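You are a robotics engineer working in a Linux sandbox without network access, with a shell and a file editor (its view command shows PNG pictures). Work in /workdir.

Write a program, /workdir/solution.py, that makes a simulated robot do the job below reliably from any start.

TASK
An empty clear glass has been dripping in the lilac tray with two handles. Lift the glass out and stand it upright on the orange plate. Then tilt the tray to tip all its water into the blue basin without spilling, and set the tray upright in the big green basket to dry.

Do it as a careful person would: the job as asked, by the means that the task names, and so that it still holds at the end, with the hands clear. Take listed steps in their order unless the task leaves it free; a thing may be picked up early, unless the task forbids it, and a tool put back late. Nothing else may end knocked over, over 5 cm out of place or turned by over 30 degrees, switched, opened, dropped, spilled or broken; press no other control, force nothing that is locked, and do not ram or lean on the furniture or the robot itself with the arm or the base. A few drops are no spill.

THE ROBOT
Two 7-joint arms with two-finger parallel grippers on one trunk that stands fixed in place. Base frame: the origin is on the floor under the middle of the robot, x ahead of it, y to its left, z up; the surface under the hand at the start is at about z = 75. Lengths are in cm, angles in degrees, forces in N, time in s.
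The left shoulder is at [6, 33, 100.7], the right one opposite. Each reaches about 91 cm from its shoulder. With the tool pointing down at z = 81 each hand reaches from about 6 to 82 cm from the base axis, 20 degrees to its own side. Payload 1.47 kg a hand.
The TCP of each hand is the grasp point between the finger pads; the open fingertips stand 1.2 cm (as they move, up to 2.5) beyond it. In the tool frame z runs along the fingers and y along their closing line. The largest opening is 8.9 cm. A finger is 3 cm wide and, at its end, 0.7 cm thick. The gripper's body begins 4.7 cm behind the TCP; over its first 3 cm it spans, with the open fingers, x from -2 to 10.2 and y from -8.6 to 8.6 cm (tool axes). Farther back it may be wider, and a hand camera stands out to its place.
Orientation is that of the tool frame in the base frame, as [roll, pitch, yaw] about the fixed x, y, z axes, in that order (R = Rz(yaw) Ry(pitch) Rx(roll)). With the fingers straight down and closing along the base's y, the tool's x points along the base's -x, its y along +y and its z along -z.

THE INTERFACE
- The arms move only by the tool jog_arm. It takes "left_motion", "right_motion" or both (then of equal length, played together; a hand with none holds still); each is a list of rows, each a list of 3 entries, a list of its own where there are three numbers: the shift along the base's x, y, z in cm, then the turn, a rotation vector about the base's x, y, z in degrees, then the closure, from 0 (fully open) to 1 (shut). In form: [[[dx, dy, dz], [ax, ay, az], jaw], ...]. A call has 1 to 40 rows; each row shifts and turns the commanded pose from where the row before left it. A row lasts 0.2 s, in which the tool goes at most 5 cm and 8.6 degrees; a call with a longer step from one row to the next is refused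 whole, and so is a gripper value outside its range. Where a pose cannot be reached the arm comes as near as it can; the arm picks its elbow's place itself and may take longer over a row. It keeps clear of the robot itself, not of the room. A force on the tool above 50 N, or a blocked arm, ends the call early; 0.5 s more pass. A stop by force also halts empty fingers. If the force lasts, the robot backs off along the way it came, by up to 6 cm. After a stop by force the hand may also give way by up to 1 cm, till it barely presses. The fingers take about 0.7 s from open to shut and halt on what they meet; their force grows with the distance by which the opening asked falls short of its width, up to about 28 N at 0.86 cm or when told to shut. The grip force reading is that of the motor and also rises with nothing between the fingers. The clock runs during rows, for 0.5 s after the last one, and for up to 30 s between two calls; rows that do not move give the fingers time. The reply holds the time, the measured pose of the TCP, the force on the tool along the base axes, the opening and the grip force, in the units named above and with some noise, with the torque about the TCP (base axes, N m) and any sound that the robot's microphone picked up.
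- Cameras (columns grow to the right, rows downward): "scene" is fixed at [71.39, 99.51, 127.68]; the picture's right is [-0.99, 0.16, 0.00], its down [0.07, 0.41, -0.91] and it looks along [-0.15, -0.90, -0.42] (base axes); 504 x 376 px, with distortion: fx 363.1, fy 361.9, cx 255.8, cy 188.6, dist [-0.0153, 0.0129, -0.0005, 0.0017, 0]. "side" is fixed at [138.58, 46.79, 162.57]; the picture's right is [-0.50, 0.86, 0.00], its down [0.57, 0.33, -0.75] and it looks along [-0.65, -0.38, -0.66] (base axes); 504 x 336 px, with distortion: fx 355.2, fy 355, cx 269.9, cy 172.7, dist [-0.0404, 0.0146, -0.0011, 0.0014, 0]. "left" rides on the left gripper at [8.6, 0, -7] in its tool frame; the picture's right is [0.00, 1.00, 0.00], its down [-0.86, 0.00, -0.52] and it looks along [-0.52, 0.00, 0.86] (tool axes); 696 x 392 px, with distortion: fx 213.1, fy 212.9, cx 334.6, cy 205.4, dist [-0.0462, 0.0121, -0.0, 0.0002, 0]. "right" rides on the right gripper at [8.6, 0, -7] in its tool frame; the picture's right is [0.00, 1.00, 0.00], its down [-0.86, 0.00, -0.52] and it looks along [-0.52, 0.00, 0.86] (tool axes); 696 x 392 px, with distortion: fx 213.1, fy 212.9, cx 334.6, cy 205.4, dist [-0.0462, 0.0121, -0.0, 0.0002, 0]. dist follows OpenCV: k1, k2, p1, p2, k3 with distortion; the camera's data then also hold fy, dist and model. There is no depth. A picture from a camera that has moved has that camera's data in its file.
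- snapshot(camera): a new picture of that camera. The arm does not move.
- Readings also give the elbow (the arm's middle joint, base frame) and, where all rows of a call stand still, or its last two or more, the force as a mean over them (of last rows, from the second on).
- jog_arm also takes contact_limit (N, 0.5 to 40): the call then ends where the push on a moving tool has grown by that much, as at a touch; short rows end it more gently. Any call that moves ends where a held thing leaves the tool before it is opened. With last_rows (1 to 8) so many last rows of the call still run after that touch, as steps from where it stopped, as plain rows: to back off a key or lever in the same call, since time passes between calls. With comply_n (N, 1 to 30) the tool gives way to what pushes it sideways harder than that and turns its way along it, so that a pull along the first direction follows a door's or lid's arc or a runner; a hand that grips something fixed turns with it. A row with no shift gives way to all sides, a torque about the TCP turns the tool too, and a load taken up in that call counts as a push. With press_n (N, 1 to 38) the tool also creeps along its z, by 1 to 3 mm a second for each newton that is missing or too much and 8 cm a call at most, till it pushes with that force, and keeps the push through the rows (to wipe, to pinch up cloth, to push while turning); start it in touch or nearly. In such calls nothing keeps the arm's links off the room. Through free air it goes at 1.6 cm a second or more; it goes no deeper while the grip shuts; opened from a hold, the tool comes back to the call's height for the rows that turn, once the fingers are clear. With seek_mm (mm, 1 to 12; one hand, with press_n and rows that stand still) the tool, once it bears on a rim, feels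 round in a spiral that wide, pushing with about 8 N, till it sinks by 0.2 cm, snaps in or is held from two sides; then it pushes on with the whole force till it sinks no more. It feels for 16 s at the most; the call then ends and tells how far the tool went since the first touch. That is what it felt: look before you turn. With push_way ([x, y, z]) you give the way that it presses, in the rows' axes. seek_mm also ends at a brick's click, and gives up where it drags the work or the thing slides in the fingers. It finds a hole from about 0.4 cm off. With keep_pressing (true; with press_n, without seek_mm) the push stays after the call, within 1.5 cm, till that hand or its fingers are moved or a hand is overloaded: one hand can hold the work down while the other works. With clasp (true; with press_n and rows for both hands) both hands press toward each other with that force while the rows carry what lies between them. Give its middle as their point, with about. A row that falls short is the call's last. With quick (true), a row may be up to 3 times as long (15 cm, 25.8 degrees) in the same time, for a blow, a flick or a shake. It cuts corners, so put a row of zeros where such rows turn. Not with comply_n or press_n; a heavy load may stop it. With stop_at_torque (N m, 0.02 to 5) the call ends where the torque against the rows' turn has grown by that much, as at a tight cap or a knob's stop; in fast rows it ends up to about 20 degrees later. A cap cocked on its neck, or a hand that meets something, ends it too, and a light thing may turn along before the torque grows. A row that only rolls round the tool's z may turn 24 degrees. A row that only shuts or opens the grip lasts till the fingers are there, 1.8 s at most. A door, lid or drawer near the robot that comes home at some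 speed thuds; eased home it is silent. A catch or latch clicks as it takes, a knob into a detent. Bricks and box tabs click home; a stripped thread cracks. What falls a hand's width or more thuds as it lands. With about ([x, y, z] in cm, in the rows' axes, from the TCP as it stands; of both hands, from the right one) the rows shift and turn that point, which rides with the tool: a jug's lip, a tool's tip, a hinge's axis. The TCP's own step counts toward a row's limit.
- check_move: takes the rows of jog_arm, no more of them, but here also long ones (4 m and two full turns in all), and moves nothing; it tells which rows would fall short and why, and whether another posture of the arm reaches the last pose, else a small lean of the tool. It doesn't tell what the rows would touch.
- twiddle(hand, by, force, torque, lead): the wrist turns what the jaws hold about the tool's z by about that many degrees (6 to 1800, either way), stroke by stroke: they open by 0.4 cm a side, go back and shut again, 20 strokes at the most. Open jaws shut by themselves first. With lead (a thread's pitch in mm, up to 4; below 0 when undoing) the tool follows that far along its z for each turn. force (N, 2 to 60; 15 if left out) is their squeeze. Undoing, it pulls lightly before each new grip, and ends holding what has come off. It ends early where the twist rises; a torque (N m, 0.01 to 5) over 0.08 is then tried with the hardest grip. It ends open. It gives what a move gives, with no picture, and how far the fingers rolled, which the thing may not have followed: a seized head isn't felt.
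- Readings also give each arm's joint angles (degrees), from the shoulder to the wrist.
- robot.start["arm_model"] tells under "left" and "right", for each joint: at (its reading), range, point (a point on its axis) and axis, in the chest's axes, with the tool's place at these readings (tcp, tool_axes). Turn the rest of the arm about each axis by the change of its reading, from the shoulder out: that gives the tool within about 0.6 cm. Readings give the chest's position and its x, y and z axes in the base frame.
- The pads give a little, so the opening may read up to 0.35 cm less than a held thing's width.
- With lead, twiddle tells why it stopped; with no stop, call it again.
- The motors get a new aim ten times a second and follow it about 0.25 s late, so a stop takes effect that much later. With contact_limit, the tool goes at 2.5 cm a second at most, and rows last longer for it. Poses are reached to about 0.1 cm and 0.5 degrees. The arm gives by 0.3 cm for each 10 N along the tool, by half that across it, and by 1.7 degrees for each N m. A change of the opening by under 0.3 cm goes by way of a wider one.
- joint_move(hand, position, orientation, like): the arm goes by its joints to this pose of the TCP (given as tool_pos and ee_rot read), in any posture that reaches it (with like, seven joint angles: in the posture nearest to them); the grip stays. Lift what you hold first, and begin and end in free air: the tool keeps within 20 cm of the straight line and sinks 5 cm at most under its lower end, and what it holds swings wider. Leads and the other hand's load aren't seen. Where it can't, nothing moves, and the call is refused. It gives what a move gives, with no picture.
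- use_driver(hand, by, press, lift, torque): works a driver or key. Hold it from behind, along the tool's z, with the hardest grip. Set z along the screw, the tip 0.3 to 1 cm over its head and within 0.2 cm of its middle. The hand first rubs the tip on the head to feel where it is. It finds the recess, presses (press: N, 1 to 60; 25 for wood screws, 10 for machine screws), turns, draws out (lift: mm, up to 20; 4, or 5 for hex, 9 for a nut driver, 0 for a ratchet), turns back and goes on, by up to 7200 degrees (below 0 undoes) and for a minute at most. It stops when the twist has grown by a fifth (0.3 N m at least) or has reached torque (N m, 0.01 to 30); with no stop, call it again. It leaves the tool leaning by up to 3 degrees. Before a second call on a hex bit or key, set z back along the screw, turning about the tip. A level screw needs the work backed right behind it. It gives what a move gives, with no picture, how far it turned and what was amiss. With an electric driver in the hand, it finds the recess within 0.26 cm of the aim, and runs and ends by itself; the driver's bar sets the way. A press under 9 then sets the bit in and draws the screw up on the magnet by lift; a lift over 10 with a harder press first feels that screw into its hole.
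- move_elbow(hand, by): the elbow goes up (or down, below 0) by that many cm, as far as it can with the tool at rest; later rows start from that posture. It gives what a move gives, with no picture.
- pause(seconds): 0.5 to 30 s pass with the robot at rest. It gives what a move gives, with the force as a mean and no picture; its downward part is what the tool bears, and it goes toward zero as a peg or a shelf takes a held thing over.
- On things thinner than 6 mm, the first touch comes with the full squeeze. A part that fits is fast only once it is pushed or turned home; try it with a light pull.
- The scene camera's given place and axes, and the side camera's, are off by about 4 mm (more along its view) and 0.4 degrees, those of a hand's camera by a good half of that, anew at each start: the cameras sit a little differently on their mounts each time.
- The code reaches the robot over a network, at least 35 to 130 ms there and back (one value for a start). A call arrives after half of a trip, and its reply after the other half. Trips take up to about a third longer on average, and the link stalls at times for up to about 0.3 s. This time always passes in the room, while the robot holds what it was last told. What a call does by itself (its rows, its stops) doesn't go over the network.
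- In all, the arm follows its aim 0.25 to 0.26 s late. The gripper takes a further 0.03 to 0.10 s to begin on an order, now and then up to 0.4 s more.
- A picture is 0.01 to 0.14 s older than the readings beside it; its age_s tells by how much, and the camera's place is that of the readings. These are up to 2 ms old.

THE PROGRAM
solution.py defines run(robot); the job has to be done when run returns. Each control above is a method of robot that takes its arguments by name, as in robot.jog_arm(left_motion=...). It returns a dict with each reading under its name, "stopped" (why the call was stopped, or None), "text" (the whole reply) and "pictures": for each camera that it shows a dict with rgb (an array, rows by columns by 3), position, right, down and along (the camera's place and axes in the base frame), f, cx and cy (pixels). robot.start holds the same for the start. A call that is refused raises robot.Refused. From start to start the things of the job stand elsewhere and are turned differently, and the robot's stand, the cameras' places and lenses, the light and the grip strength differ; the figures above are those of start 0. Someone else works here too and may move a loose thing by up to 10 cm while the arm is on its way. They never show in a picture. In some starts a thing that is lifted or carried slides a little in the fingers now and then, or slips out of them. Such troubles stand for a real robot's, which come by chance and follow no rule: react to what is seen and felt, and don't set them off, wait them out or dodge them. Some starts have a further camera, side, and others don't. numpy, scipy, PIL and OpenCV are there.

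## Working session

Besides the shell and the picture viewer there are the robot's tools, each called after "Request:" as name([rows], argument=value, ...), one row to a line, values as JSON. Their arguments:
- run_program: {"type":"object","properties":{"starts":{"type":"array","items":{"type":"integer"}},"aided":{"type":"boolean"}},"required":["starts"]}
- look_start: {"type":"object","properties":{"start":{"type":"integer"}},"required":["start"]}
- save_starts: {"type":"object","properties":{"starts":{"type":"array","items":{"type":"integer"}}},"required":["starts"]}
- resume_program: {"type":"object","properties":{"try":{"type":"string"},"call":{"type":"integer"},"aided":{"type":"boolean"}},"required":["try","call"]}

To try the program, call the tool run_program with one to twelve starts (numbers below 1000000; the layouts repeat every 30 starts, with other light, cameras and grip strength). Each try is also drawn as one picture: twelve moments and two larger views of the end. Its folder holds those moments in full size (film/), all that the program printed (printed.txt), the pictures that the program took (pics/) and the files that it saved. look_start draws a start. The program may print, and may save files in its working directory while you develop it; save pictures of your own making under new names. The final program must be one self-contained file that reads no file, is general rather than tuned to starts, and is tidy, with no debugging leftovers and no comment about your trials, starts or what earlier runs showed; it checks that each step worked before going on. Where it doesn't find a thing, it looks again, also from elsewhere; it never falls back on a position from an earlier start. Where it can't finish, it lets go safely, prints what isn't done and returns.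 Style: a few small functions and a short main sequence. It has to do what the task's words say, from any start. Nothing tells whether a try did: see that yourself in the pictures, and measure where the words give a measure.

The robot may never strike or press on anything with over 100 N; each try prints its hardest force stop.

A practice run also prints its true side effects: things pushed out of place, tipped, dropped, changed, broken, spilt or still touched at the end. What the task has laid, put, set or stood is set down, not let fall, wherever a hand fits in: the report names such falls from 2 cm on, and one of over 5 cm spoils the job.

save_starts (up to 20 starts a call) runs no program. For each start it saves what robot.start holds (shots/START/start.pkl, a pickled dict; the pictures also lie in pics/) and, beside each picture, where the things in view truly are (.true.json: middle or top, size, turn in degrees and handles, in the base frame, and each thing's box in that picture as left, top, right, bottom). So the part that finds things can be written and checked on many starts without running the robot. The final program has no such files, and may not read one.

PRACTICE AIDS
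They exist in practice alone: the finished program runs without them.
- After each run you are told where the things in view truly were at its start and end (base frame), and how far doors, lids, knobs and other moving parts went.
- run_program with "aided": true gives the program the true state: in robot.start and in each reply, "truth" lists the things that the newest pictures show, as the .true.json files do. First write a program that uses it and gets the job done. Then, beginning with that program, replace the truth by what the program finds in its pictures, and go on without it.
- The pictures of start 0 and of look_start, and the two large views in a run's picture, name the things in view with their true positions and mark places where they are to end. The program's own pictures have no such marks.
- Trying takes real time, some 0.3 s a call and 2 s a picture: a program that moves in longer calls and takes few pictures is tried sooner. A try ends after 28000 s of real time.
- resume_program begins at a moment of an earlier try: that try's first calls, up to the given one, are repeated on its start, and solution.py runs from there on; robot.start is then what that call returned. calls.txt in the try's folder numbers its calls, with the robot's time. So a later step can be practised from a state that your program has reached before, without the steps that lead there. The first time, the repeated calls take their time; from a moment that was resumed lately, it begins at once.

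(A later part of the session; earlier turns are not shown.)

Request:
run_program(starts=[82,83,84,85,86,87,88,89,90,91,92,93], aided=true)

```text
start 82: the program ran to its end; ended at 118 s after 60 calls; force stops 0; side effects: none; picture: runs/021_start82/film.png
truly, at the start (base frame, cm): tumbler middle [60.0, 2.0, 80.0], turned -90.0 degrees; deep plate middle [70.2, -31.6, 76.5], turned 45.0 degrees; deep tray middle [60.0, 2.0, 78.1], turned 0.0 degrees; rinsing basin middle [49.9, 35.1, 80.3], turned 67.0 degrees; basket top [90.0, 25.0, 75.7], turned 0.0 degrees
truly, at the end (base frame, cm): tumbler middle [69.9, -31.8, 80.0], turned -128.0 degrees; deep plate middle [70.2, -31.6, 76.5], turned 45.0 degrees; deep tray middle [89.6, 31.2, 78.8], turned 63.0 degrees; rinsing basin middle [49.9, 35.1, 80.3], turned 67.0 degrees; basket top [90.0, 25.0, 75.7], turned 0.0 degrees; dish basket middle [90.0, 25.0, 83.3], turned 0.0 degrees; enamel mug middle [45.0, -31.5, 79.0], turned -90.0 degrees
Done: the glass stands on the plate and the emptied tray in the basket.

start 83: the program ran to its end; ended at 114 s after 60 calls; force stops 0; side effects: none; picture: runs/021_start83/film.png
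truly, at the start (base frame, cm): tumbler middle [55.0, -3.0, 80.0], turned -90.0 degrees; deep plate middle [61.5, -40.3, 76.5], turned 79.0 degrees; deep tray middle [55.0, -3.0, 78.1], turned 0.0 degrees; rinsing basin middle [45.9, 35.7, 80.3], turned -80.0 degrees; basket top [88.6, 29.1, 75.7], turned -176.0 degrees
truly, at the end (base frame, cm): tumbler middle [61.3, -40.4, 80.0], turned -129.0 degrees; deep plate middle [61.5, -40.3, 76.5], turned 79.0 degrees; deep tray middle [88.7, 30.6, 78.8], turned 74.0 degrees; rinsing basin middle [45.9, 35.7, 80.3], turned -80.0 degrees; basket top [88.6, 29.1, 75.7], turned -176.0 degrees; dish basket middle [88.6, 29.1, 83.3], turned -176.0 degrees; enamel mug middle [40.0, -36.5, 79.0], turned -90.0 degrees
Done: the glass stands on the plate and the emptied tray in the basket.

start 84: the program ran to its end; ended at 118 s after 60 calls; force stops 0; side effects: none; picture: runs/021_start84/film.png
truly, at the start (base frame, cm): tumbler middle [55.0, -3.0, 80.0], turned -90.0 degrees; deep plate middle [69.7, -46.3, 76.5], turned -175.0 degrees; deep tray middle [55.0, -3.0, 78.1], turned 0.0 degrees; rinsing basin middle [42.5, 35.3, 80.3], turned 174.0 degrees; basket top [89.3, 28.1, 75.7], turned 7.0 degrees; enamel mug middle [40.0, -36.5, 79.0], turned -90.0 degrees
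truly, at the end (base frame, cm): tumbler middle [69.5, -46.2, 80.0], turned -133.0 degrees; deep plate middle [69.7, -46.3, 76.5], turned -175.0 degrees; deep tray middle [88.8, 33.6, 78.8], turned 80.0 degrees; rinsing basin middle [42.5, 35.3, 80.3], turned 174.0 degrees; basket top [89.3, 28.1, 75.7], turned 7.0 degrees; dish basket middle [89.3, 28.1, 83.3], turned 7.0 degrees; enamel mug middle [40.0, -36.5, 79.0], turned -90.0 degrees
Done: the glass stands on the plate and the emptied tray in the basket.

start 85: the program ran to its end; ended at 119 s after 60 calls; force stops 0; side effects: none; picture: runs/021_start85/film.png
truly, at the start (base frame, cm): tumbler middle [55.0, 7.0, 80.0], turned -90.0 degrees; deep plate middle [60.7, -35.0, 76.5], turned 179.0 degrees; deep tray middle [55.0, 7.0, 78.1], turned 0.0 degrees; rinsing basin middle [41.6, 44.9, 80.3], turned 83.0 degrees; basket top [91.5, 33.0, 75.7], turned -11.0 degrees; enamel mug middle [40.0, -26.5, 79.0], turned -90.0 degrees
truly, at the end (base frame, cm): tumbler middle [60.6, -35.1, 80.0], turned -131.0 degrees; deep plate middle [60.7, -35.0, 76.5], turned 179.0 degrees; deep tray middle [91.8, 33.7, 78.8], turned 60.0 degrees; rinsing basin middle [41.6, 44.9, 80.3], turned 83.0 degrees; basket top [91.5, 33.0, 75.7], turned -11.0 degrees; dish basket middle [91.5, 33.0, 83.3], turned -11.0 degrees; enamel mug middle [40.0, -26.5, 79.0], turned -90.0 degrees
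Done: the glass stands on the plate and the emptied tray in the basket.

start 86: the program ran to its end; ended at 122 s after 60 calls; force stops 0; side effects: none; picture: runs/021_start86/film.png
truly, at the start (base frame, cm): tumbler middle [55.0, 2.0, 80.0], turned -90.0 degrees; deep plate middle [57.1, -39.5, 76.5], turned 179.0 degrees; deep tray middle [55.0, 2.0, 78.1], turned 0.0 degrees; rinsing basin middle [44.5, 41.1, 80.3], turned -5.0 degrees; basket top [85.0, 25.0, 75.7], turned 0.0 degrees
truly, at the end (base frame, cm): tumbler middle [56.7, -39.6, 80.0], turned -133.0 degrees; deep plate middle [57.1, -39.5, 76.5], turned 179.0 degrees; deep tray middle [85.4, 25.3, 78.8], turned 75.0 degrees; rinsing basin middle [44.5, 41.1, 80.3], turned -5.0 degrees; basket top [85.0, 25.0, 75.7], turned 0.0 degrees; dish basket middle [85.0, 25.0, 83.3], turned 0.0 degrees; enamel mug middle [40.0, -31.5, 79.0], turned -90.0 degrees
Done: the glass stands on the plate and the emptied tray in the basket.

start 87: the program ran to its end; ended at 140 s after 72 calls; force stops 0; side effects: none; picture: runs/021_start87/film.png
truly, at the start (base frame, cm): tumbler middle [55.0, 2.0, 80.0], turned -90.0 degrees; deep plate middle [64.5, -27.3, 76.5], turned 138.0 degrees; deep tray middle [55.0, 2.0, 78.1], turned 0.0 degrees; rinsing basin middle [40.4, 41.2, 80.3], turned 15.0 degrees; basket top [91.3, 36.7, 75.7], turned -94.0 degrees; enamel mug middle [40.0, -31.5, 79.0], turned -90.0 degrees
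truly, at the end (base frame, cm): tumbler middle [64.5, -26.9, 80.0], turned -126.0 degrees; deep plate middle [64.5, -27.3, 76.5], turned 138.0 degrees; deep tray middle [90.3, 38.5, 78.8], turned 17.0 degrees; rinsing basin middle [40.4, 41.2, 80.3], turned 15.0 degrees; basket top [91.3, 36.7, 75.7], turned -94.0 degrees; dish basket middle [91.3, 36.7, 83.3], turned -94.0 degrees; enamel mug middle [40.0, -31.5, 79.0], turned -90.0 degrees
Trying again: the glass slipped out of the fingers.
Done: the glass stands on the plate and the emptied tray in the basket.

start 88: the program ran to its end; ended at 115 s after 60 calls; force stops 0; side effects: none; picture: runs/021_start88/film.png
truly, at the start (base frame, cm): tumbler middle [55.0, 7.0, 80.0], turned -90.0 degrees; deep plate middle [64.4, -33.4, 76.5], turned 101.0 degrees; deep tray middle [55.0, 7.0, 78.1], turned 0.0 degrees; rinsing basin middle [50.9, 48.8, 80.3], turned 100.0 degrees; basket top [94.7, 38.1, 75.7], turned 163.0 degrees; enamel mug middle [40.0, -26.5, 79.0], turned -90.0 degrees
truly, at the end (base frame, cm): tumbler middle [64.3, -33.3, 80.0], turned -130.0 degrees; deep plate middle [64.4, -33.4, 76.5], turned 101.0 degrees; deep tray middle [92.9, 36.1, 78.8], turned 58.0 degrees; rinsing basin middle [50.9, 48.8, 80.3], turned 100.0 degrees; basket top [94.7, 38.1, 75.7], turned 163.0 degrees; dish basket middle [94.7, 38.1, 83.3], turned 163.0 degrees; enamel mug middle [40.0, -26.5, 79.0], turned -90.0 degrees
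Done: the glass stands on the plate and the emptied tray in the basket.

start 89: the program ran to its end; ended at 116 s after 60 calls; force stops 0; side effects: none; picture: runs/021_start89/film.png
truly, at the start (base frame, cm): tumbler middle [60.0, 7.0, 80.0], turned -90.0 degrees; deep plate middle [72.4, -25.0, 76.5], turned 64.0 degrees; deep tray middle [60.0, 7.0, 78.1], turned 0.0 degrees; rinsing basin middle [48.5, 44.9, 80.3], turned -50.0 degrees; basket top [90.0, 30.0, 75.7], turned 0.0 degrees
truly, at the end (base frame, cm): tumbler middle [72.2, -24.9, 80.0], turned -120.0 degrees; deep plate middle [72.4, -25.0, 76.5], turned 64.0 degrees; deep tray middle [90.0, 33.7, 78.8], turned 69.0 degrees; rinsing basin middle [48.5, 44.9, 80.3], turned -50.0 degrees; basket top [90.0, 30.0, 75.7], turned 0.0 degrees; dish basket middle [90.0, 30.0, 83.3], turned 0.0 degrees; enamel mug middle [45.0, -26.5, 79.0], turned -90.0 degrees
Done: the glass stands on the plate and the emptied tray in the basket.

start 90: the program ran to its end; ended at 118 s after 60 calls; force stops 0; side effects: none; picture: runs/021_start90/film.png
truly, at the start (base frame, cm): tumbler middle [55.0, -3.0, 80.0], turned -90.0 degrees; deep plate middle [65.0, -41.7, 76.5], turned -38.0 degrees; deep tray middle [55.0, -3.0, 78.1], turned 0.0 degrees; rinsing basin middle [52.7, 35.0, 80.3], turned -89.0 degrees; basket top [93.5, 27.9, 75.7], turned 175.0 degrees; enamel mug middle [40.0, -36.5, 79.0], turned -90.0 degrees
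truly, at the end (base frame, cm): tumbler middle [64.8, -41.3, 80.0], turned -129.0 degrees; deep plate middle [65.0, -41.7, 76.5], turned -38.0 degrees; deep tray middle [94.2, 28.4, 78.8], turned 60.0 degrees; rinsing basin middle [52.7, 35.0, 80.3], turned -89.0 degrees; basket top [93.5, 27.9, 75.7], turned 175.0 degrees; dish basket middle [93.5, 27.9, 83.3], turned 175.0 degrees; enamel mug middle [40.0, -36.5, 79.0], turned -90.0 degrees
Done: the glass stands on the plate and the emptied tray in the basket.

start 91: the program ran to its end; ended at 117 s after 60 calls; force stops 0; side effects: none; picture: runs/021_start91/film.png
truly, at the start (base frame, cm): tumbler middle [60.0, -3.0, 80.0], turned -90.0 degrees; deep plate middle [64.9, -34.7, 76.5], turned 168.0 degrees; deep tray middle [60.0, -3.0, 78.1], turned 0.0 degrees; rinsing basin middle [49.3, 35.2, 80.3], turned 48.0 degrees; basket top [90.0, 20.0, 75.7], turned 0.0 degrees
truly, at the end (base frame, cm): tumbler middle [64.6, -34.6, 80.0], turned -120.0 degrees; deep plate middle [64.9, -34.7, 76.5], turned 168.0 degrees; deep tray middle [90.0, 27.7, 78.8], turned 69.0 degrees; rinsing basin middle [49.3, 35.2, 80.3], turned 48.0 degrees; basket top [90.0, 20.0, 75.7], turned 0.0 degrees; dish basket middle [90.0, 20.0, 83.3], turned 0.0 degrees; enamel mug middle [45.0, -36.5, 79.0], turned -90.0 degrees
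Done: the glass stands on the plate and the emptied tray in the basket.

start 92: the program ran to its end; ended at 117 s after 60 calls; force stops 0; side effects: none; picture: runs/021_start92/film.png
truly, at the start (base frame, cm): tumbler middle [55.0, 2.0, 80.0], turned -90.0 degrees; deep plate middle [70.8, -37.4, 76.5], turned -90.0 degrees; deep tray middle [55.0, 2.0, 78.1], turned 0.0 degrees; rinsing basin middle [41.2, 40.8, 80.3], turned -157.0 degrees; basket top [85.0, 25.0, 75.7], turned 0.0 degrees; enamel mug middle [40.0, -31.5, 79.0], turned -90.0 degrees
truly, at the end (base frame, cm): tumbler middle [70.7, -37.8, 80.0], turned -130.0 degrees; deep plate middle [70.8, -37.4, 76.5], turned -90.0 degrees; deep tray middle [84.0, 25.4, 78.8], turned 77.0 degrees; rinsing basin middle [41.2, 40.8, 80.3], turned -157.0 degrees; basket top [85.0, 25.0, 75.7], turned 0.0 degrees; dish basket middle [85.0, 25.0, 83.3], turned 0.0 degrees; enamel mug middle [40.0, -31.5, 79.0], turned -90.0 degrees
Done: the glass stands on the plate and the emptied tray in the basket.

start 93: the program ran to its end; ended at 119 s after 63 calls; force stops 0; side effects: none; picture: runs/021_start93/film.png
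truly, at the start (base frame, cm): tumbler middle [55.0, 7.0, 80.0], turned -90.0 degrees; deep plate middle [63.0, -33.3, 76.5], turned 101.0 degrees; deep tray middle [55.0, 7.0, 78.1], turned 0.0 degrees; rinsing basin middle [41.0, 45.1, 80.3], turned 157.0 degrees; basket top [85.0, 30.0, 75.7], turned 0.0 degrees; enamel mug middle [40.0, -26.5, 79.0], turned -90.0 degrees
truly, at the end (base frame, cm): tumbler middle [62.9, -33.1, 80.0], turned -129.0 degrees; deep plate middle [63.0, -33.3, 76.5], turned 101.0 degrees; deep tray middle [84.4, 31.1, 78.8], turned 89.0 degrees; rinsing basin middle [41.0, 45.1, 80.3], turned 157.0 degrees; basket top [85.0, 30.0, 75.7], turned 0.0 degrees; dish basket middle [85.0, 30.0, 83.3], turned 0.0 degrees; enamel mug middle [40.0, -26.5, 79.0], turned -90.0 degrees
Done: the glass stands on the plate and the emptied tray in the basket.
```

```bash
cd /workdir; cat dev/mk.sh; wc dev/final.py; sed -n 1,260p dev/final.py
```

```text
cd /workdir/dev; cat final.py trace_tail.py > ../solution.py; python -m pyflakes final.py 2>/dev/null; python -c "import final"
  722  3870 32115 dev/final.py
"""Stand the glass on the plate, tip the tray's water into the basin, set the tray in the basket.

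The right hand moves the glass and then keeps watch; the left hand moves the tray.
Lengths are in cm and angles in degrees. A pose is a 4 x 4 matrix in the base frame.
"""
import cv2
import numpy as np
from scipy.spatial.transform import Rotation


class Trouble(Exception):
    """A step did not work out."""


# ---------------------------------------------------------------- geometry

def turn(axis, degrees):
    return Rotation.from_euler(axis, degrees, degrees=True).as_matrix()


def pose(place=(0, 0, 0), axes=np.eye(3)):
    return np.vstack([np.c_[axes, place], [0, 0, 0, 1.0]])


def apply(frame, points):
    return np.asarray(points) @ frame[:3, :3].T + frame[:3, 3]


def shifted(frame, by):
    return pose(frame[:3, 3] + by, frame[:3, :3])


def unit(vectors):
    return vectors / (np.linalg.norm(vectors, axis=-1, keepdims=True) + 1e-9)


def bearing(vector):
    return np.degrees(np.arctan2(vector[1], vector[0]))


def tilt(frame):
    return np.degrees(np.arccos(np.clip(frame[2, 2], -1, 1)))


def apart(a, b):
    return np.linalg.norm(a[:2, 3] - b[:2, 3])


def gap(a, b):
    """The shift and the rotation vector that lead from pose a to pose b."""
    return b[:3, 3] - a[:3, 3], Rotation.from_matrix(b[:3, :3] @ a[:3, :3].T).as_rotvec(degrees=True)


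def between(a, b, step, swing):
    """Evenly spaced poses from a (left out) to b."""
    shift, spin = gap(a, b)
    count = int(max(np.linalg.norm(shift) / step, np.linalg.norm(spin) / swing) * 0.999) + 1
    return [pose(a[:3, 3] + part * shift, Rotation.from_rotvec(part * spin, degrees=True).as_matrix() @ a[:3, :3])
            for part in np.arange(1, count + 1) / count]


def aim(heading, lean, roll=0):
    """Tool axes with the fingers down, leaning towards the heading, and the camera on that side."""
    return turn('z', heading) @ turn('x', roll) @ turn('y', -lean) @ np.diag([1.0, -1.0, -1.0])


def ring(half_x, half_y, z, power=2, count=72):
    """Points on a level ellipse, which a higher power makes squarer."""
    angles = np.linspace(0, 2 * np.pi, count, endpoint=False)
    cos, sin = np.cos(angles), np.sin(angles)
    radius = (abs(cos) ** power + abs(sin) ** power) ** (-1 / power)
    return np.c_[half_x * radius * cos, half_y * radius * sin, np.full(count, z)]


def outside(points, half_x, half_y, corner):
    """Level distance of points from a rectangle with round corners; negative within it."""
    x, y = abs(points[..., 0]) - half_x + corner, abs(points[..., 1]) - half_y + corner
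    return np.hypot(x.clip(0), y.clip(0)) + np.minimum(np.maximum(x, y), 0) - corner


def plane(xs, ys, z):
    return np.stack(np.broadcast_arrays(xs[:, None], ys, z), -1)


# ---------------------------------------------------------------- the things and the robot

class Thing:
    """Shape (rings, the rim first) and colour of a thing. Its frame lies on the table under its middle."""

    def __init__(self, name, rings, hue=None, chroma=None, yaws=(0,), enough=0.35):
        self.name, self.hue, self.chroma, self.yaws, self.enough = name, hue, chroma, yaws, enough
        self.rim, self.points = rings[0], np.vstack(rings)
        self.half_x, self.half_y, self.height = self.points.max(0)
        self.corner = (self.half_x + self.half_y - self.rim[:, :2].sum(1).max()) / (2 - 2 ** 0.5)


GLASS = Thing('glass', [ring(3.8, 3.8, 9.6), ring(3.3, 3.3, 0.4)], enough=0.6)
PLATE = Thing('plate', [ring(11.3, 11.3, 2.8)], -50, 0.25, enough=0.28)
BASIN = Thing('basin', [ring(14, 14, 10.4), ring(11.2, 11.2, 0.8)], 146, 0.4, enough=0.2)
TRAY = Thing('tray', [ring(11.15, 11.15, 5.8, 5.3), ring(11.15, 11.15, 5.1, 5.3), ring(9.7, 9.7, 0.3, 5.3)],
             105, 0.1, range(-45, 45, 10), enough=0.28)
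BASKET = Thing('basket', [ring(19.2, 27.1, 16.5, 5.3), ring(13.9, 21.4, 1, 6.5)],
               201, 0.4, range(-90, 90, 6), enough=0.4)

TABLE = 75.0
UP = np.array([0, 0, 1.0])
BASKET_FLOOR = 0.7
HANDLES = np.array([[x, y, 6.0] for x in (-11.7, 11.7) for y in (-3, -1, 1, 3)])
TRAY_BODY = np.vstack([TRAY.points[::3], HANDLES * 1.04])
SPOUT = np.array([8.75, 8.75, 6.1])
TRAY_GRIP = pose([0, -10.05, 4.6], aim(0, 25, 19))
GLASS_GRIP = pose([0.7, 0, 7.2], aim(0, 20))

SHOULDER = {'left': np.array([6, 33, 100.7]), 'right': np.array([6, -33, 100.7])}
ELBOW_UP = [40, -30, -35, 125, 25, 55, -75]
ELBOW_OUT = [132, 45, -106, 126, 72, 57, -100]
WRIST_REACH = 64.9
OPENING = 8.9
GENTLY = 0.6
CAMERA = np.array([8.6, 0, -7])
HAND = np.vstack([ring(1.5, 3, 2.5, 6, 8), ring(1.3, 6.3, -4.5, 6, 8), ring(2.8, 5.2, -8, 4, 16),
                  ring(3.6, 4.8, -13, 3, 16), ring(3.8, 3.9, -18, 2, 16),
                  [[x, y, z] for y in (-1.5, 1.5) for x, z in ((-5.6, -7.8), (-5.6, -12), (10.8, -8))]])
LOOKOUTS = {'left': [pose([45, 36, 114], aim(-60, 40)), pose([68, 28, 114], aim(0, 45)),
                     pose([55, 12, 118], aim(-40, 35))],
            'right': [pose([52, -26, 116], aim(55, 65)), pose([50, -30, 116], aim(15, 35)),
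                      pose([50, -14, 118], aim(55, 35))]}


# ---------------------------------------------------------------- seeing

class View:
    """A picture whose colours can be read at points of the room; what the own hand hides is NaN."""

    def __init__(self, picture, white=None):
        self.picture = picture
        self.place = np.array(picture['position'], float)
        self.axes = np.array([picture[key] for key in ('right', 'down', 'along')], float)
        self.logs = np.log(cv2.GaussianBlur(np.float32(picture['rgb']), (0, 0), 0.8) + 12)
        rows, columns = np.indices(self.logs.shape[:2])
        near_fingers = (rows > picture['cy']) & (abs(columns - picture['cx']) < 120 + rows - picture['cy'])
        dark = cv2.dilate(np.uint8(self.logs.max(2) < np.log(75)), np.ones((5, 5))) > 0
        self.logs[dark & near_fingers | (rows > 0.9 * len(rows))] = np.nan
        self.white = self.table_colour() if white is None else white

    def colours(self, points):
        """Logarithms of red, green and blue at a grid of points."""
        local = (points - self.place) @ self.axes.T
        flat = local[..., :2] / local[..., 2:].clip(0.01)
        square, lens = (flat ** 2).sum(-1, keepdims=True).clip(0, 9), self.picture
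        flat = flat * (1 + lens['dist'][0] * square + lens['dist'][1] * square ** 2)
        pixels = (flat * [lens['f'], lens['fy']] + [lens['cx'], lens['cy']]).clip(-9, 9999)
        return cv2.remap(self.logs, np.float32(pixels), None, cv2.INTER_LINEAR, borderValue=(np.nan,) * 3)

    def table_colour(self):
        seen = self.colours(plane(np.arange(35, 95.0), np.arange(-40, 30.0), TABLE)).reshape(-1, 3)
        seen = seen[(seen.mean(1) > np.nanmedian(seen.mean(1)) - 0.3) & (seen.max(1) < np.log(260))]
        white = np.zeros(3)
        for share in (70, 50):
            off_colour = (seen - white).std(1)
            white = np.median(seen[off_colour <= np.percentile(off_colour, share)], axis=0)
        return white

    def likeness(self, thing, points):
        """How much the points look like the thing. The clear glass only darkens what lies behind it."""
        seen = self.colours(points)
        if thing.hue is None:
            return -seen.max(-1) / 0.3
        red, green, blue = np.moveaxis(seen - self.white, -1, 0)
        tint = (red - green + 1j * (blue - green)) * np.exp(-1j * np.radians(thing.hue)) / thing.chroma
        return np.clip(tint.real - 3 * (abs(tint.imag) - 0.25).clip(0) - 0.2, 0, 1)

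    def overexposed(self, points):
        return self.colours(points)[..., 2] > np.log(262)


def guesses(view, thing, around, reach):
    """The few poses on the table at which the picture best shows the thing's rim."""
    cell, pad = (0.25 if thing is GLASS else 1.0), 35
    steps = np.arange(-reach - pad * cell, reach + pad * cell, cell)
    grid = plane(steps + around[0], steps + around[1], TABLE + thing.height)
    plan, size, scores = view.likeness(thing, grid), len(steps) - 2 * pad, []
    for yaw in thing.yaws:
        rim = (thing.rim @ turn('z', yaw).T)[:, :2] / cell + pad
        out = 1.2 * unit(np.roll(rim, -1, 0) - np.roll(rim, 1, 0)) @ [[0, -1], [1, 0]]
        scores.append(sum(np.nan_to_num(plan[a:a + size, b:b + size] - plan[c:c + size, d:d + size]).clip(-1, 1)
                          for a, b, c, d in np.c_[rim - out, rim + out].round().astype(int)))
    best, which = np.float32(np.max(scores, 0)), np.argmax(scores, 0)
    peaks = sorted(map(tuple, np.argwhere(best == cv2.dilate(best, np.ones((5, 5))))), key=lambda at: -best[at])
    return [pose([*grid[i + pad, j + pad, :2], TABLE], turn('z', thing.yaws[which[i, j]])) for i, j in peaks[:6]]


def outline(view, thing, frame, count=120):
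    """Points on the thing's silhouette at that pose, and the way outward from each."""
    points = apply(frame, thing.points)
    local = (points - view.place) @ view.axes.T
    hull = cv2.convexHull(np.float32(local[:, :2] / local[:, 2:].clip(0.5)), returnPoints=False).ravel()
    loop = points[np.r_[hull, hull[0]]]
    way = np.r_[0, np.cumsum(np.linalg.norm(np.diff(loop, axis=0), axis=1))]
    edge = np.stack([np.interp(np.arange(count) / count * way[-1], way, line) for line in loop.T], -1)
    out = unit(np.cross(np.roll(edge, -1, 0) - np.roll(edge, 1, 0), edge - view.place))
    return edge, out * np.sign(((edge - points.mean(0)) * out).sum(1, keepdims=True))


def edges(view, thing, frame, span):
    """The silhouette, how far outward of each point the likeness falls off most, and by how much.

    Where the tray's pale rim is overexposed, the wall just within stands in for it.
    """
    edge, out = outline(view, thing, frame)
    steps = np.linspace(-1.4, 1.4, 57) * span
    lines = edge[:, None] + out[:, None] * steps[:, None]
    likeness = view.likeness(thing, lines)
    if thing is TRAY:
        within = np.nan_to_num(view.likeness(thing, lines - 1.3 * out[:, None]))
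        likeness = np.maximum(likeness, within * view.overexposed(lines))
    sums = np.cumsum(likeness, 1)
    falls = np.nan_to_num(2 * sums[:, 8:-8] - sums[:, :-16] - sums[:, 16:]) / 8
    return edge, out, steps[8:-8][falls.argmax(1)] + 0.025 * span, falls.max(1) * ~np.isnan(sums[:, -1])


def overflow(view, thing, frame):
    """Where along the silhouette the thing's colour goes on beyond it."""
    edge, out = outline(view, thing, frame)
    beyond = view.likeness(thing, edge[:, None] + out[:, None] * np.linspace(1.5, 3.5, 9)[:, None])
    return np.nan_to_num(beyond).mean(1) > 0.3


def fit(view, thing, frame, pivot=None):
    """Pull a pose onto the edges in the picture; gives it and the share of the outline that agrees.

    The thing stays flat on the table, unless a pivot is given about which it may swing.
    """
    stiffness = np.array([1e-3, 1e-3, 1e6, 1e9, 1e9, 1] if pivot is None else [0.5, 0.5, 0.5, 14, 14, 14])
    pivot, moved = frame[:3, 3] if pivot is None else pivot, np.zeros(6)
    for span in np.array([3, 2, 1.2, 0.8, 0.8]) * (0.6 if thing is GLASS else 1):
        edge, out, offsets, falls = edges(view, thing, frame, span)
        effect, step = np.c_[out, np.cross(edge - pivot, out)], np.zeros(6)
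        for _ in range(5):
            misses = (offsets - effect @ step) / (0.45 * span)
            weighted = effect.T * np.clip(2 * falls - 0.3, 0, 1) / (1 + misses ** 2) ** 2
            step = np.linalg.solve(weighted @ effect + np.diag(stiffness), weighted @ offsets - stiffness * moved)
        frame = pose(pivot + step[:3], Rotation.from_rotvec(step[3:]).as_matrix()) @ pose(-pivot) @ frame
        pivot, moved = pivot + step[:3], moved + step
    return frame, np.where(overflow(view, thing, frame), -1, (falls > 0.25) & (abs(misses) < 1)).mean()


def best_fit(view, thing, frames):
    return max((fit(view, thing, frame) for frame in frames), key=lambda result: result[1])


def quarter_turns(frame):
    return [frame @ pose(axes=turn('z', yaw)) for yaw in (0, 90, 180, 270)]


def with_handles_aside(view, tray):
    """The tray's pose with its handles along x and the wall at -y facing the left arm."""
    def merit(frame):
        handles = np.nan_to_num(view.likeness(TRAY, apply(frame, HANDLES)[None])).mean()
        return handles + frame[:2, 1] @ [0.2, -0.04]
```

```bash
cd /workdir; sed -n 260,520p dev/final.py
```

```text
        return handles + frame[:2, 1] @ [0.2, -0.04]
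    return max(quarter_turns(tray), key=merit)


def finger_offset(view, tool):
    """How far along the closing line the picture shows the open fingers off their true middle."""
    ys, zs = np.arange(2, 7, 0.02), np.arange(-2, 0.5, 0.05)
    pads = [ys[np.isnan(view.colours(apply(tool, plane(zs, side * ys, -1.5)[..., ::-1]))[..., 0]).argmax(1)]
            for side in (1, -1)]
    plausible = abs(pads[0] + pads[1] - OPENING) < 0.8
    return np.median((pads[0] - pads[1])[plausible]) / 2 if plausible.any() else 0.0


# ---------------------------------------------------------------- moving

class Arm:
    """One arm, with its camera and what it holds."""

    def __init__(self, robot, side):
        self.robot, self.side = robot, side
        self.white = View(robot.start['pictures'][side]).white
        self.jaw, self.load, self.hold, self.source = 0.0, None, None, None
        self.read(robot.start)
        self.target = self.pose

    def read(self, reply):
        self.pose = pose(reply[self.side + '_tool_pos'], turn('xyz', reply[self.side + '_ee_rot']))
        self.width, self.stopped = reply[self.side + '_grip_width'], reply.get('stopped')

    def look(self):
        reply = self.robot.snapshot(camera=self.side)
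        return View(reply['pictures'][self.side], self.white)

    def rows(self, path):
        return [[*(part.tolist() for part in gap(a, b)), self.jaw] for a, b in zip([self.target, *path], path)]

    def arrived(self, goal):
        """Check the pose and the grip after a move."""
        shift, spin = map(np.linalg.norm, gap(self.pose, goal))
        there = not self.stopped and shift < 1 and spin < 3
        self.target = goal if there else self.pose
        if self.load and not self.grips():
            lost, self.load = self.load, None
            raise Trouble(f'the {lost.name} slipped out of the fingers')
        return there

    def attempt(self, *path, step=3.5, swing=7.0, **limits):
        """Go through the poses; tells whether the hand arrived."""
        rows = self.rows([p for a, b in zip([self.target, *path], path) for p in between(a, b, step, swing)])
        for first in range(0, len(rows), 40):
            self.read(self.robot.jog_arm(**{self.side + '_motion': rows[first:first + 40]}, **limits))
            if self.stopped:
                break
        return self.arrived(path[-1])

    def move(self, *path, **how):
        if not self.attempt(*path, **how):
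            raise Trouble(f'the {self.side} hand did not get through: {self.stopped or "out of reach"}')

    def move_by_joints(self, goal, posture):
        """Go to a pose in free air and take up about that posture there, if the joints have a way."""
        angles = Rotation.from_matrix(goal[:3, :3]).as_euler('xyz', degrees=True)
        try:
            self.read(self.robot.joint_move(hand=self.side, position=goal[:3, 3].tolist(),
                                            orientation=angles.tolist(), like=posture))
        except self.robot.Refused:
            pass
        if not self.arrived(goal):
            self.move(goal)

    def to_lookout(self, which=0):
        self.rise(30)
        self.move_by_joints(LOOKOUTS[self.side][which], ELBOW_UP)

    def rise(self, height, step=2.0):
        if self.target[2, 3] < TABLE + height:
            self.attempt(shifted(self.target, (TABLE + height - self.target[2, 3]) * UP), step=step)

    def set_jaw(self, jaw):
        self.jaw = jaw
        self.read(self.robot.jog_arm(**{self.side + '_motion': self.rows([self.target])}))

    def grips(self):
        return self.width > OPENING * (1 - self.jaw) + 0.6

    def grasp(self, thing, frame, jaw):
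        self.set_jaw(jaw)
        if not self.grips():
            raise Trouble(f'the fingers missed the {thing.name}')
        self.load, self.hold, self.source = thing, np.linalg.inv(frame) @ self.target, frame

    def release(self):
        self.set_jaw(0.0 if self.load is GLASS else 0.68)
        self.load = None

    def lower_onto(self, frame):
        """Lower the load until it is felt to stand, at or near that pose."""
        if self.attempt(shifted(frame @ self.hold, -2.5 * UP), step=0.25, contact_limit=4):
            raise Trouble(f'nothing was felt under the {self.load.name}')

    def load_pose(self):
        return self.target @ np.linalg.inv(self.hold)

    def outward(self, frame):
        return unit((frame[:3, 3] - SHOULDER[self.side]) * [1, 1, 0])


def overhead(place, axes, height):
    """The hand's pose that puts its camera this high over a place on the table."""
    return pose(np.array([*place[:2], TABLE + height]) - axes @ CAMERA, axes)


class Room:
    """The two arms, and where each thing was last seen."""

    def __init__(self, robot):
        self.robot, self.at = robot, {}
        self.left, self.right = Arm(robot, 'left'), Arm(robot, 'right')

    def spot(self, thing, view, tolerance=0):
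        """Tell whether a picture shows a coloured thing; note its pose if that changed by over the tolerance."""
        known = self.at.get(thing)
        frame, share = best_fit(view, thing, guesses(view, thing, (65, 0), 70) + ([] if known is None else [known]))
        if thing is TRAY and known is not None:
            frame = max(quarter_turns(frame), key=lambda option: option[:3, 0] @ known[:3, 0])
        if share >= thing.enough and (known is None or displacement(thing, known, frame) > tolerance):
            self.at[thing] = frame
        return share >= thing.enough

    def find(self, thing, arm):
        """Look for a thing from where the arm is, then from the lookouts of the free arms."""
        if self.spot(thing, arm.look()):
            return self.at[thing]
        for helper in (arm, self.left if arm is self.right else self.right):
            for which in range(3 if helper.load is None else 0):
                helper.to_lookout(which)
                found = self.spot(thing, helper.look())
                if found or which == 2:
                    helper.to_lookout()
                if found:
                    return self.at[thing]
        raise Trouble(f'the {thing.name} was not found')

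    def reach_for(self, thing, go, eye, tolerance):
        """Go to a thing, and again as long as the eye then sees it somewhere else."""
        for _ in range(4):
            known = self.at[thing]
            go(known)
            if not self.spot(thing, eye.look()):
                self.find(thing, eye)
            elif displacement(thing, known, self.at[thing]) < tolerance:
                return known
        raise Trouble(f'the {thing.name} could not be made out from near')

    def clearance(self, thing, points):
        """Level distance of points from a thing's rim; negative above or within it."""
        return outside(apply(np.linalg.inv(self.at[thing]), points), thing.half_x, thing.half_y, thing.corner)

    def low_path(self, arm, frames, margin):
        """Hand poses that take the load through the frames, raised just enough to pass over everything."""
        body = np.vstack([arm.load.points, apply(arm.hold, HAND)])
        points = np.array([apply(frame, body) for frame in frames])
        floor = np.max([thing.height * (self.clearance(thing, points) < 1.5)
                        for thing in self.at if thing is not arm.load], 0)
        needs = (TABLE + floor + margin - points[..., 2]).max(1).clip(0)
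        steps = np.arange(len(frames))
        lifts = (needs - 1.5 * abs(steps[:, None] - steps)).max(1)
        return [shifted(frame, lift * UP) @ arm.hold for frame, lift in zip(frames, lifts)]

    def carry(self, arm, goal):
        """Carry the load level to above a pose, low but with room for it to slide in the fingers."""
        start = arm.load_pose()
        start = pose(start[:3, 3], turn('z', bearing(start[:3, 0])))
        arm.move(*self.low_path(arm, [start, *between(start, goal, 2.4, 6)], 4.8), step=3)

    def put_back(self, arm):
        """Set the load down where it was lifted."""
        if apart(arm.load_pose(), arm.source) > 2:
            self.carry(arm, shifted(arm.source, 16 * UP))
        arm.lower_onto(arm.source)
        arm.release()


def displacement(thing, a, b):
    """How far the thing's rim lies off at pose b from where it lies at pose a."""
    return np.linalg.norm(apply(a, thing.rim)[:, None] - apply(b, thing.rim), axis=2).min(1).max()


# ---------------------------------------------------------------- the glass

def facing(arm, frame):
    """The pose of a round thing, turned the way that suits the arm."""
    return pose(frame[:3, 3], turn('z', bearing(arm.outward(frame)) + 22))


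def find_glass(room, places):
    """Look straight down around each place in turn; from there the upright glass shows as a dark ring."""
    arm = room.right
    for place in places:
        glass = place
        for _ in range(3):
            arm.move(overhead(glass[:3, 3], (facing(arm, glass) @ GLASS_GRIP)[:3, :3], 30.5))
            view, centre = arm.look(), glass
            glass, share = best_fit(view, GLASS, guesses(view, GLASS, centre[:2, 3], 9))
            if apart(glass, centre) < 1.5 and share >= GLASS.enough:
                return facing(arm, glass)
            if apart(glass, centre) < 1.5 or apart(glass, place) > 12:
                break
    raise Trouble('the glass was not found standing upright')


def pick_glass(room):
    arm = room.right
    last_held = [] if arm.hold is None else [arm.load_pose()]
    arm.rise(22)
    if arm.jaw:
        arm.set_jaw(0.0)
    rough = find_glass(room, [*last_held, room.find(TRAY, arm), room.at[PLATE]])
    arm.move(shifted(rough @ GLASS_GRIP, 5.8 * UP))
    view = arm.look()
    room.spot(TRAY, view, tolerance=1.5)
    view.place -= finger_offset(view, arm.pose) * arm.pose[:3, 1]
    glass, share = fit(view, GLASS, rough)
    if share < 0.45 or apart(glass, rough) > 1.2:
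        raise Trouble('the glass is no longer between the fingers')
    glass = pose(glass[:3, 3], rough[:3, :3])
    grip = glass @ GLASS_GRIP
    arm.attempt(shifted(grip, 5 * UP), grip, step=0.5, contact_limit=4)
    if arm.pose[2, 3] > grip[2, 3] + 1:
        raise Trouble('the fingers met something on the way down to the glass')
    arm.grasp(GLASS, glass, 0.3)
    arm.rise(18, step=GENTLY)


def stand_glass(room):
    arm = room.right
    if arm.load is None:
        pick_glass(room)
    room.reach_for(PLATE, lambda plate: room.carry(arm, facing(arm, plate)), arm, 1.0)
    place = facing(arm, room.at[PLATE])
    arm.lower_onto(place)
    room.spot(PLATE, arm.look())
    if apart(place, room.at[PLATE]) > 2:
        raise Trouble('the plate is no longer under the glass')
    arm.release()
    arm.rise(15)
    room.at[GLASS] = find_glass(room, [place])
    room.spot(PLATE, arm.look())
    if apart(room.at[GLASS], room.at[PLATE]) > 2.5:
        del room.at[GLASS]
        raise Trouble('the glass does not stand in the middle of the plate')
    arm.to_lookout()


# ---------------------------------------------------------------- the tray

def held_tray(arm, eyes):
    """The tray's pose in the hand, by the first of the cameras that makes it out, or None."""
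    for eye in eyes:
        tray, share = fit(eye.look(), TRAY, arm.pose @ np.linalg.inv(arm.hold), pivot=arm.pose[:3, 3] + UP)
        if share >= TRAY.enough + 0.05:
```

```bash
cd /workdir; sed -n 520,760p dev/final.py; cat dev/trace_tail.py; cat dev/ed.py
```

```text
        if share >= TRAY.enough + 0.05:
            return tray
    return None


def check_hold(room, limit):
    """Note how the tray sags in the fingers; past the limit, put it back so that it is gripped anew."""
    arm = room.left
    tray = held_tray(arm, (arm, room.right))
    if tray is None or np.linalg.norm(gap(tray @ TRAY_GRIP, arm.pose)[1][:2]) > limit:
        room.put_back(arm)
        raise Trouble('the tray slid in the fingers')
    arm.hold = np.linalg.inv(tray) @ arm.pose


def free_space(room, tray):
    """Level distance of the tray at that pose from the rims of basin and basket."""
    return min(room.clearance(thing, apply(tray, TRAY_BODY)).min() for thing in (BASIN, BASKET))


def drawn_free(room, tray):
    """The nearest pose from which the tray can rise past the overhanging rims."""
    shifts = plane(np.arange(-7, 8), np.arange(-7, 8), 0).reshape(-1, 3)
    return shifted(tray, max(shifts, key=lambda by: min(free_space(room, shifted(tray, by)), 3.5)
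                             - 0.3 * np.linalg.norm(by)))


def approach_tray(room):
    """Bring the open fingers just above the middle of the nearer wall that has no handle."""
    arm = room.left
    arm.rise(27)
    arm.set_jaw(0.5)
    room.find(TRAY, room.right)
    view = room.right.look()
    for thing in (BASIN, BASKET):
        room.spot(thing, view, tolerance=2)
    room.at[TRAY] = with_handles_aside(view, room.at[TRAY])
    if free_space(room, room.at[TRAY]) < -8:
        raise Trouble('the tray does not stand on the table')
    room.reach_for(TRAY, lambda tray: arm.move_by_joints(shifted(tray @ TRAY_GRIP, 22 * UP), ELBOW_OUT), arm, 2.0)
    room.reach_for(TRAY, lambda tray: arm.move(tray @ pose([0, -2.2, 7]) @ TRAY_GRIP), arm, 1.8)
    return room.at[TRAY]


def pick_tray(room):
    arm, tray = room.left, approach_tray(room)
    arm.move(tray @ TRAY_GRIP, step=0.5, contact_limit=4)
    arm.grasp(TRAY, tray, 1.0)
    arm.source = drawn_free(room, tray)
    arm.move(shifted(tray, 1.5 * UP) @ arm.hold, shifted(arm.source, 3.5 * UP) @ arm.hold, step=GENTLY)
    check_hold(room, 6.5)
    arm.rise(19.5, step=GENTLY)
    check_hold(room, 10)


def pouring(basin, way, tip):
    """The tray's pose when it is tipped that far over its corner, towards the way, into the basin."""
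    axes = turn('z', way)
    spout = basin[:3, 3] - 2.5 * axes[:, 0] + (BASIN.height + 3) * UP
    return pose(spout, axes @ turn('y', tip) @ turn('z', -45)) @ pose(-SPOUT)


def pour_path(room, basin, way, tips):
    return room.low_path(room.left, [pouring(basin, way, tip) for tip in tips], 3.3)


def empty_tray(room):
    arm = room.left
    if arm.load is None:
        pick_tray(room)
    way = bearing(arm.outward(room.at[BASIN])) + 90

    def present(basin):
        if tilt(arm.load_pose()) < 20:
            room.carry(arm, shifted(pouring(basin, way, 0), 8 * UP))
            check_hold(room, 15)
        arm.move(*pour_path(room, basin, way, range(0, 31, 3)), step=2.2, swing=4)

    room.reach_for(BASIN, present, room.right, 2.0)
    basin = room.at[BASIN]
    arm.move(*pour_path(room, basin, way, [*range(32, 66, 2), *range(66, 107, 5)]), step=2.2, swing=6)
    room.robot.pause(seconds=3)
    tipped = held_tray(arm, (room.right, arm))
    arm.move(*pour_path(room, basin, way, range(105, -1, -7)), swing=8)
    if tipped is None or tilt(tipped) < 92:
        raise Trouble('the tray was not seen tipped past upright')


def basket_room(points, basket):
    """How far points are from the basket's sloping walls, or from its rim if they are above it."""
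    local = apply(np.linalg.inv(basket), points)
    height = local[..., 2].clip(BASKET_FLOOR, BASKET.height) - BASKET_FLOOR
    inside = -outside(local, 13.4 + 0.235 * height, 20.5 + 0.28 * height, 4 + 0.1 * height)
    above = local[..., 2] - BASKET.height
    return np.where(above > 0, np.hypot(np.where(inside > 0, inside, np.minimum(inside + 2.2, 0)), above), inside)


def berth(arm, basket):
    """The tray's pose on the basket's floor that leaves most room for tray, hand and wrist, within reach."""
    offsets = plane(np.arange(-4, 4.1, 0.25), np.arange(-9, 9.1), BASKET_FLOOR).reshape(-1, 3)
    places, shoulder, options = apply(basket, offsets), SHOULDER[arm.side], []
    for yaw in range(-75, 30, 5):
        hand = pose(axes=turn('z', yaw)) @ arm.hold
        body = np.vstack([TRAY_BODY @ turn('z', yaw).T, apply(hand, HAND)])
        along, flange = hand[:3, 2], places + apply(hand, [0, 0, -24.7])
        inward = unit(np.cross(np.cross(along, shoulder - flange), along))
        wrist, across = flange + 7.6 * inward, np.cross(inward, along)
        spare = np.min([basket_room(places[:, None] + body, basket).min(1),
                        *(basket_room(wrist + side * across, basket) - 4.6 for side in (-3, 0, 3)),
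                        basket_room(flange + 3.5 * (along + inward), basket) - 3.2,
                        3 * (WRIST_REACH - np.linalg.norm(wrist - shoulder, axis=1))], 0)
        merit = np.minimum(spare, 2.5) - 0.04 * np.linalg.norm(offsets[:, :2], axis=1) - 0.003 * abs(yaw)
        options.append((merit.max(), pose(places[merit.argmax()], turn('z', yaw))))
    return max(options, key=lambda option: option[0])[1]


def set_in_basket(room):
    arm = room.left
    back = -arm.outward(room.at[BASKET])
    above, halfway = 4 * back + 20.5 * UP, back + 11 * UP
    check_hold(room, 20)
    basket = room.reach_for(BASKET, lambda basket: room.carry(arm, shifted(berth(arm, basket), above)), room.right, 1.8)
    check_hold(room, 20)
    place = berth(arm, basket)
    goal = place @ arm.hold
    arm.move(shifted(goal, above))
    if not arm.attempt(shifted(goal, halfway), shifted(goal, 4.5 * UP), step=1, contact_limit=5):
        arm.move(shifted(goal, halfway), shifted(goal, above), step=1)
        raise Trouble('the tray caught on something in the basket')
    arm.lower_onto(place)
    arm.release()


def stands_in_basket(room):
    """Draw the empty hand clear and look whether the tray stands on the basket's floor."""
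    arm, basket = room.left, room.at[BASKET]
    back = -arm.outward(basket)
    if arm.target[2, 3] < TABLE + 20:
        arm.rise(arm.target[2, 3] - TABLE + 5, step=1)
        arm.attempt(shifted(arm.target, 3 * back + (TABLE + 22 - arm.target[2, 3]) * UP), step=1)
    arm.move(pose(basket[:3, 3] + 14 * back + 31 * UP, aim(0, 45)))
    view = arm.look()
    room.spot(BASKET, view)
    return room.spot(TRAY, view) and basket_room(apply(room.at[TRAY], TRAY.points), room.at[BASKET]).min() > -1.5


def stow_tray(room):
    if room.left.load is None:
        if stands_in_basket(room):
            return
        pick_tray(room)
    set_in_basket(room)
    if not stands_in_basket(room):
        raise Trouble('the tray does not stand flat in the basket')


# ---------------------------------------------------------------- the job

def survey(room):
    left = room.left
    left.to_lookout()
    room.right.to_lookout(1)
    room.find(PLATE, room.right)
    for thing in (TRAY, BASIN, BASKET):
        room.find(thing, left)
    room.reach_for(BASKET, lambda basket: left.move(
        overhead(basket[:3, 3] - 16 * left.outward(basket), aim(0, 45), 50)), left, 3.0)


def persist(step, room, tries=5):
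    """Run a step, and start it afresh from the state it left if it goes wrong."""
    for tries_left in reversed(range(tries)):
        try:
            return step(room)
        except (Trouble, room.robot.Refused) as why:
            if not tries_left:
                raise Trouble(why) from why
            print(f'Trying again: {why}.')


def let_go(room, arm):
    """Put what the arm holds back where it was taken from, and lift the hand clear."""
    try:
        if arm.load:
            room.put_back(arm)
        arm.rise(30)
    except (Trouble, room.robot.Refused) as why:
        print(f'The {arm.side} hand could not be cleared: {why}.')


def run(robot):
    room = Room(robot)
    steps = [(survey, 'finding the things'), (stand_glass, 'standing the glass on the plate'),
             (empty_tray, 'emptying the tray into the basin'), (stow_tray, 'setting the tray in the basket')]
    for index, (step, _) in enumerate(steps):
        try:
            persist(step, room)
        except Trouble as why:
            let_go(room, room.right)
            let_go(room, room.left)
            print(f'Gave up because {why}. Not done: {"; ".join(name for _, name in steps[index:])}.')
            return
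    print('Done: the glass stands on the plate and the emptied tray in the basket.')


# ======== practice only ========
_run = run
def run(robot):
    import pickle, sys, time, traceback
    np.set_printoptions(precision=2, suppress=True, linewidth=200)
    out = open('trace.txt', 'w'); LOG = []; MOVES = []; last = {'r': robot.start}
    def who():
        names = [f.name for f in traceback.extract_stack() if f.filename == _run.__code__.co_filename]
        return '/'.join(n for n in names if n not in ('run', 'persist', 'who', 'call', '<lambda>', 'move', 'attempt', 'look', '<genexpr>', 'traced', 'say', 'best_fit', 'spot'))
    def say(*a): print(*a, file=out, flush=True)
    class Proxy:
        start, Refused = robot.start, robot.Refused
        def __getattr__(self, name):
            def call(**k):
                r = getattr(robot, name)(**k)
                if name == 'check_move':
                    say('      check', who(), r['text'][:150].replace('\n', ' ')); return r
                if name == 'snapshot':
                    last['truth'] = {t['name']: t for t in r.get('truth', [])}
                    LOG.append(dict(tag=who(), cam=k['camera'], pic=r['pictures'][k['camera']], truth=last['truth'],
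                                    poses={s: pose(last['r'][s + '_tool_pos'], turn('xyz', last['r'][s + '_ee_rot'])) for s in ('left', 'right')}))
                    return r
                MOVES.append(dict(name=name, k=k, tag=who(), before={a: b for a, b in last['r'].items() if a.startswith(('left', 'right'))}, after={a: b for a, b in r.items() if a.startswith(('left', 'right', 'stopped', 'text', 't')) and a != 'truth'}))
                last['r'] = r
                s = 'left' if 'left_motion' in k or k.get('hand') == 'left' or name == 'pause' else 'right'
                say('%5.1f' % r['t'], s[0], who(), len(k.get(s + '_motion', [])), np.array(r[s + '_tool_pos']), 'F', r[s + '_ft_force'], 'w', r[s + '_grip_width'],
                    'q', np.round(r[s + '_joint angles']).astype(int).tolist(), (r['stopped'] or '')[:90],
                    *[l[:120] for l in r['text'].split('\n') if 'sound' in l or 'heard' in l or 'short' in l])
                return r
            return call
    NAME = {'glass': 'tumbler', 'plate': 'deep plate', 'basin': 'rinsing basin', 'tray': 'deep tray', 'basket': 'basket'}
    global fit
    plain, best = fit, {}
    def traced(view, thing, frame, pivot=None):
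        T, n = plain(view, thing, frame, pivot)
        key = (len(LOG), thing.name)
        if n > best.get(key, (-9,))[0]: best[key] = (n, T, who(), last.get('truth', {}).get(NAME[thing.name]))
        return T, n
    fit = traced
    try:
        _run(Proxy())
    finally:
        fit = plain
        for (k, name), (n, T, w, t) in best.items():
            e = '' if not t else 'err %s tilt %s' % (apply(T, [0, 0, 3.1 * (name == 'tray')])[:2 + (name == 'tray')] - t.get('centre', t.get('top'))[:2 + (name == 'tray')], t.get('tilt'))
            say('FIT', k - 1, LOG[k - 1]['cam'][0], w, name, 'n %.2f' % n, T[:3, 3], 'yaw %.0f tilt %.1f' % (bearing(T[:3, 0]), tilt(T)), e)
        for e in LOG: e['pic'] = dict(e['pic'])
        pickle.dump(LOG, open('log.pkl', 'wb')); pickle.dump(dict(moves=MOVES, model=robot.start['arm_model']), open('moves.pkl', 'wb'))
class Ed:
    def __init__(self, f='/workdir/dev/final.py'): self.f, self.s = f, open(f).read()
    def swap(self, a, b):
        assert self.s.count(a) == 1, (self.s.count(a), a)
        self.s = self.s.replace(a, b)
    def block(self, start, end, new):
        i = self.s.index(start); j = self.s.index(end, i)
        self.s = self.s[:i] + new + self.s[j:]
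    def save(self): open(self.f, 'w').write(self.s)
```

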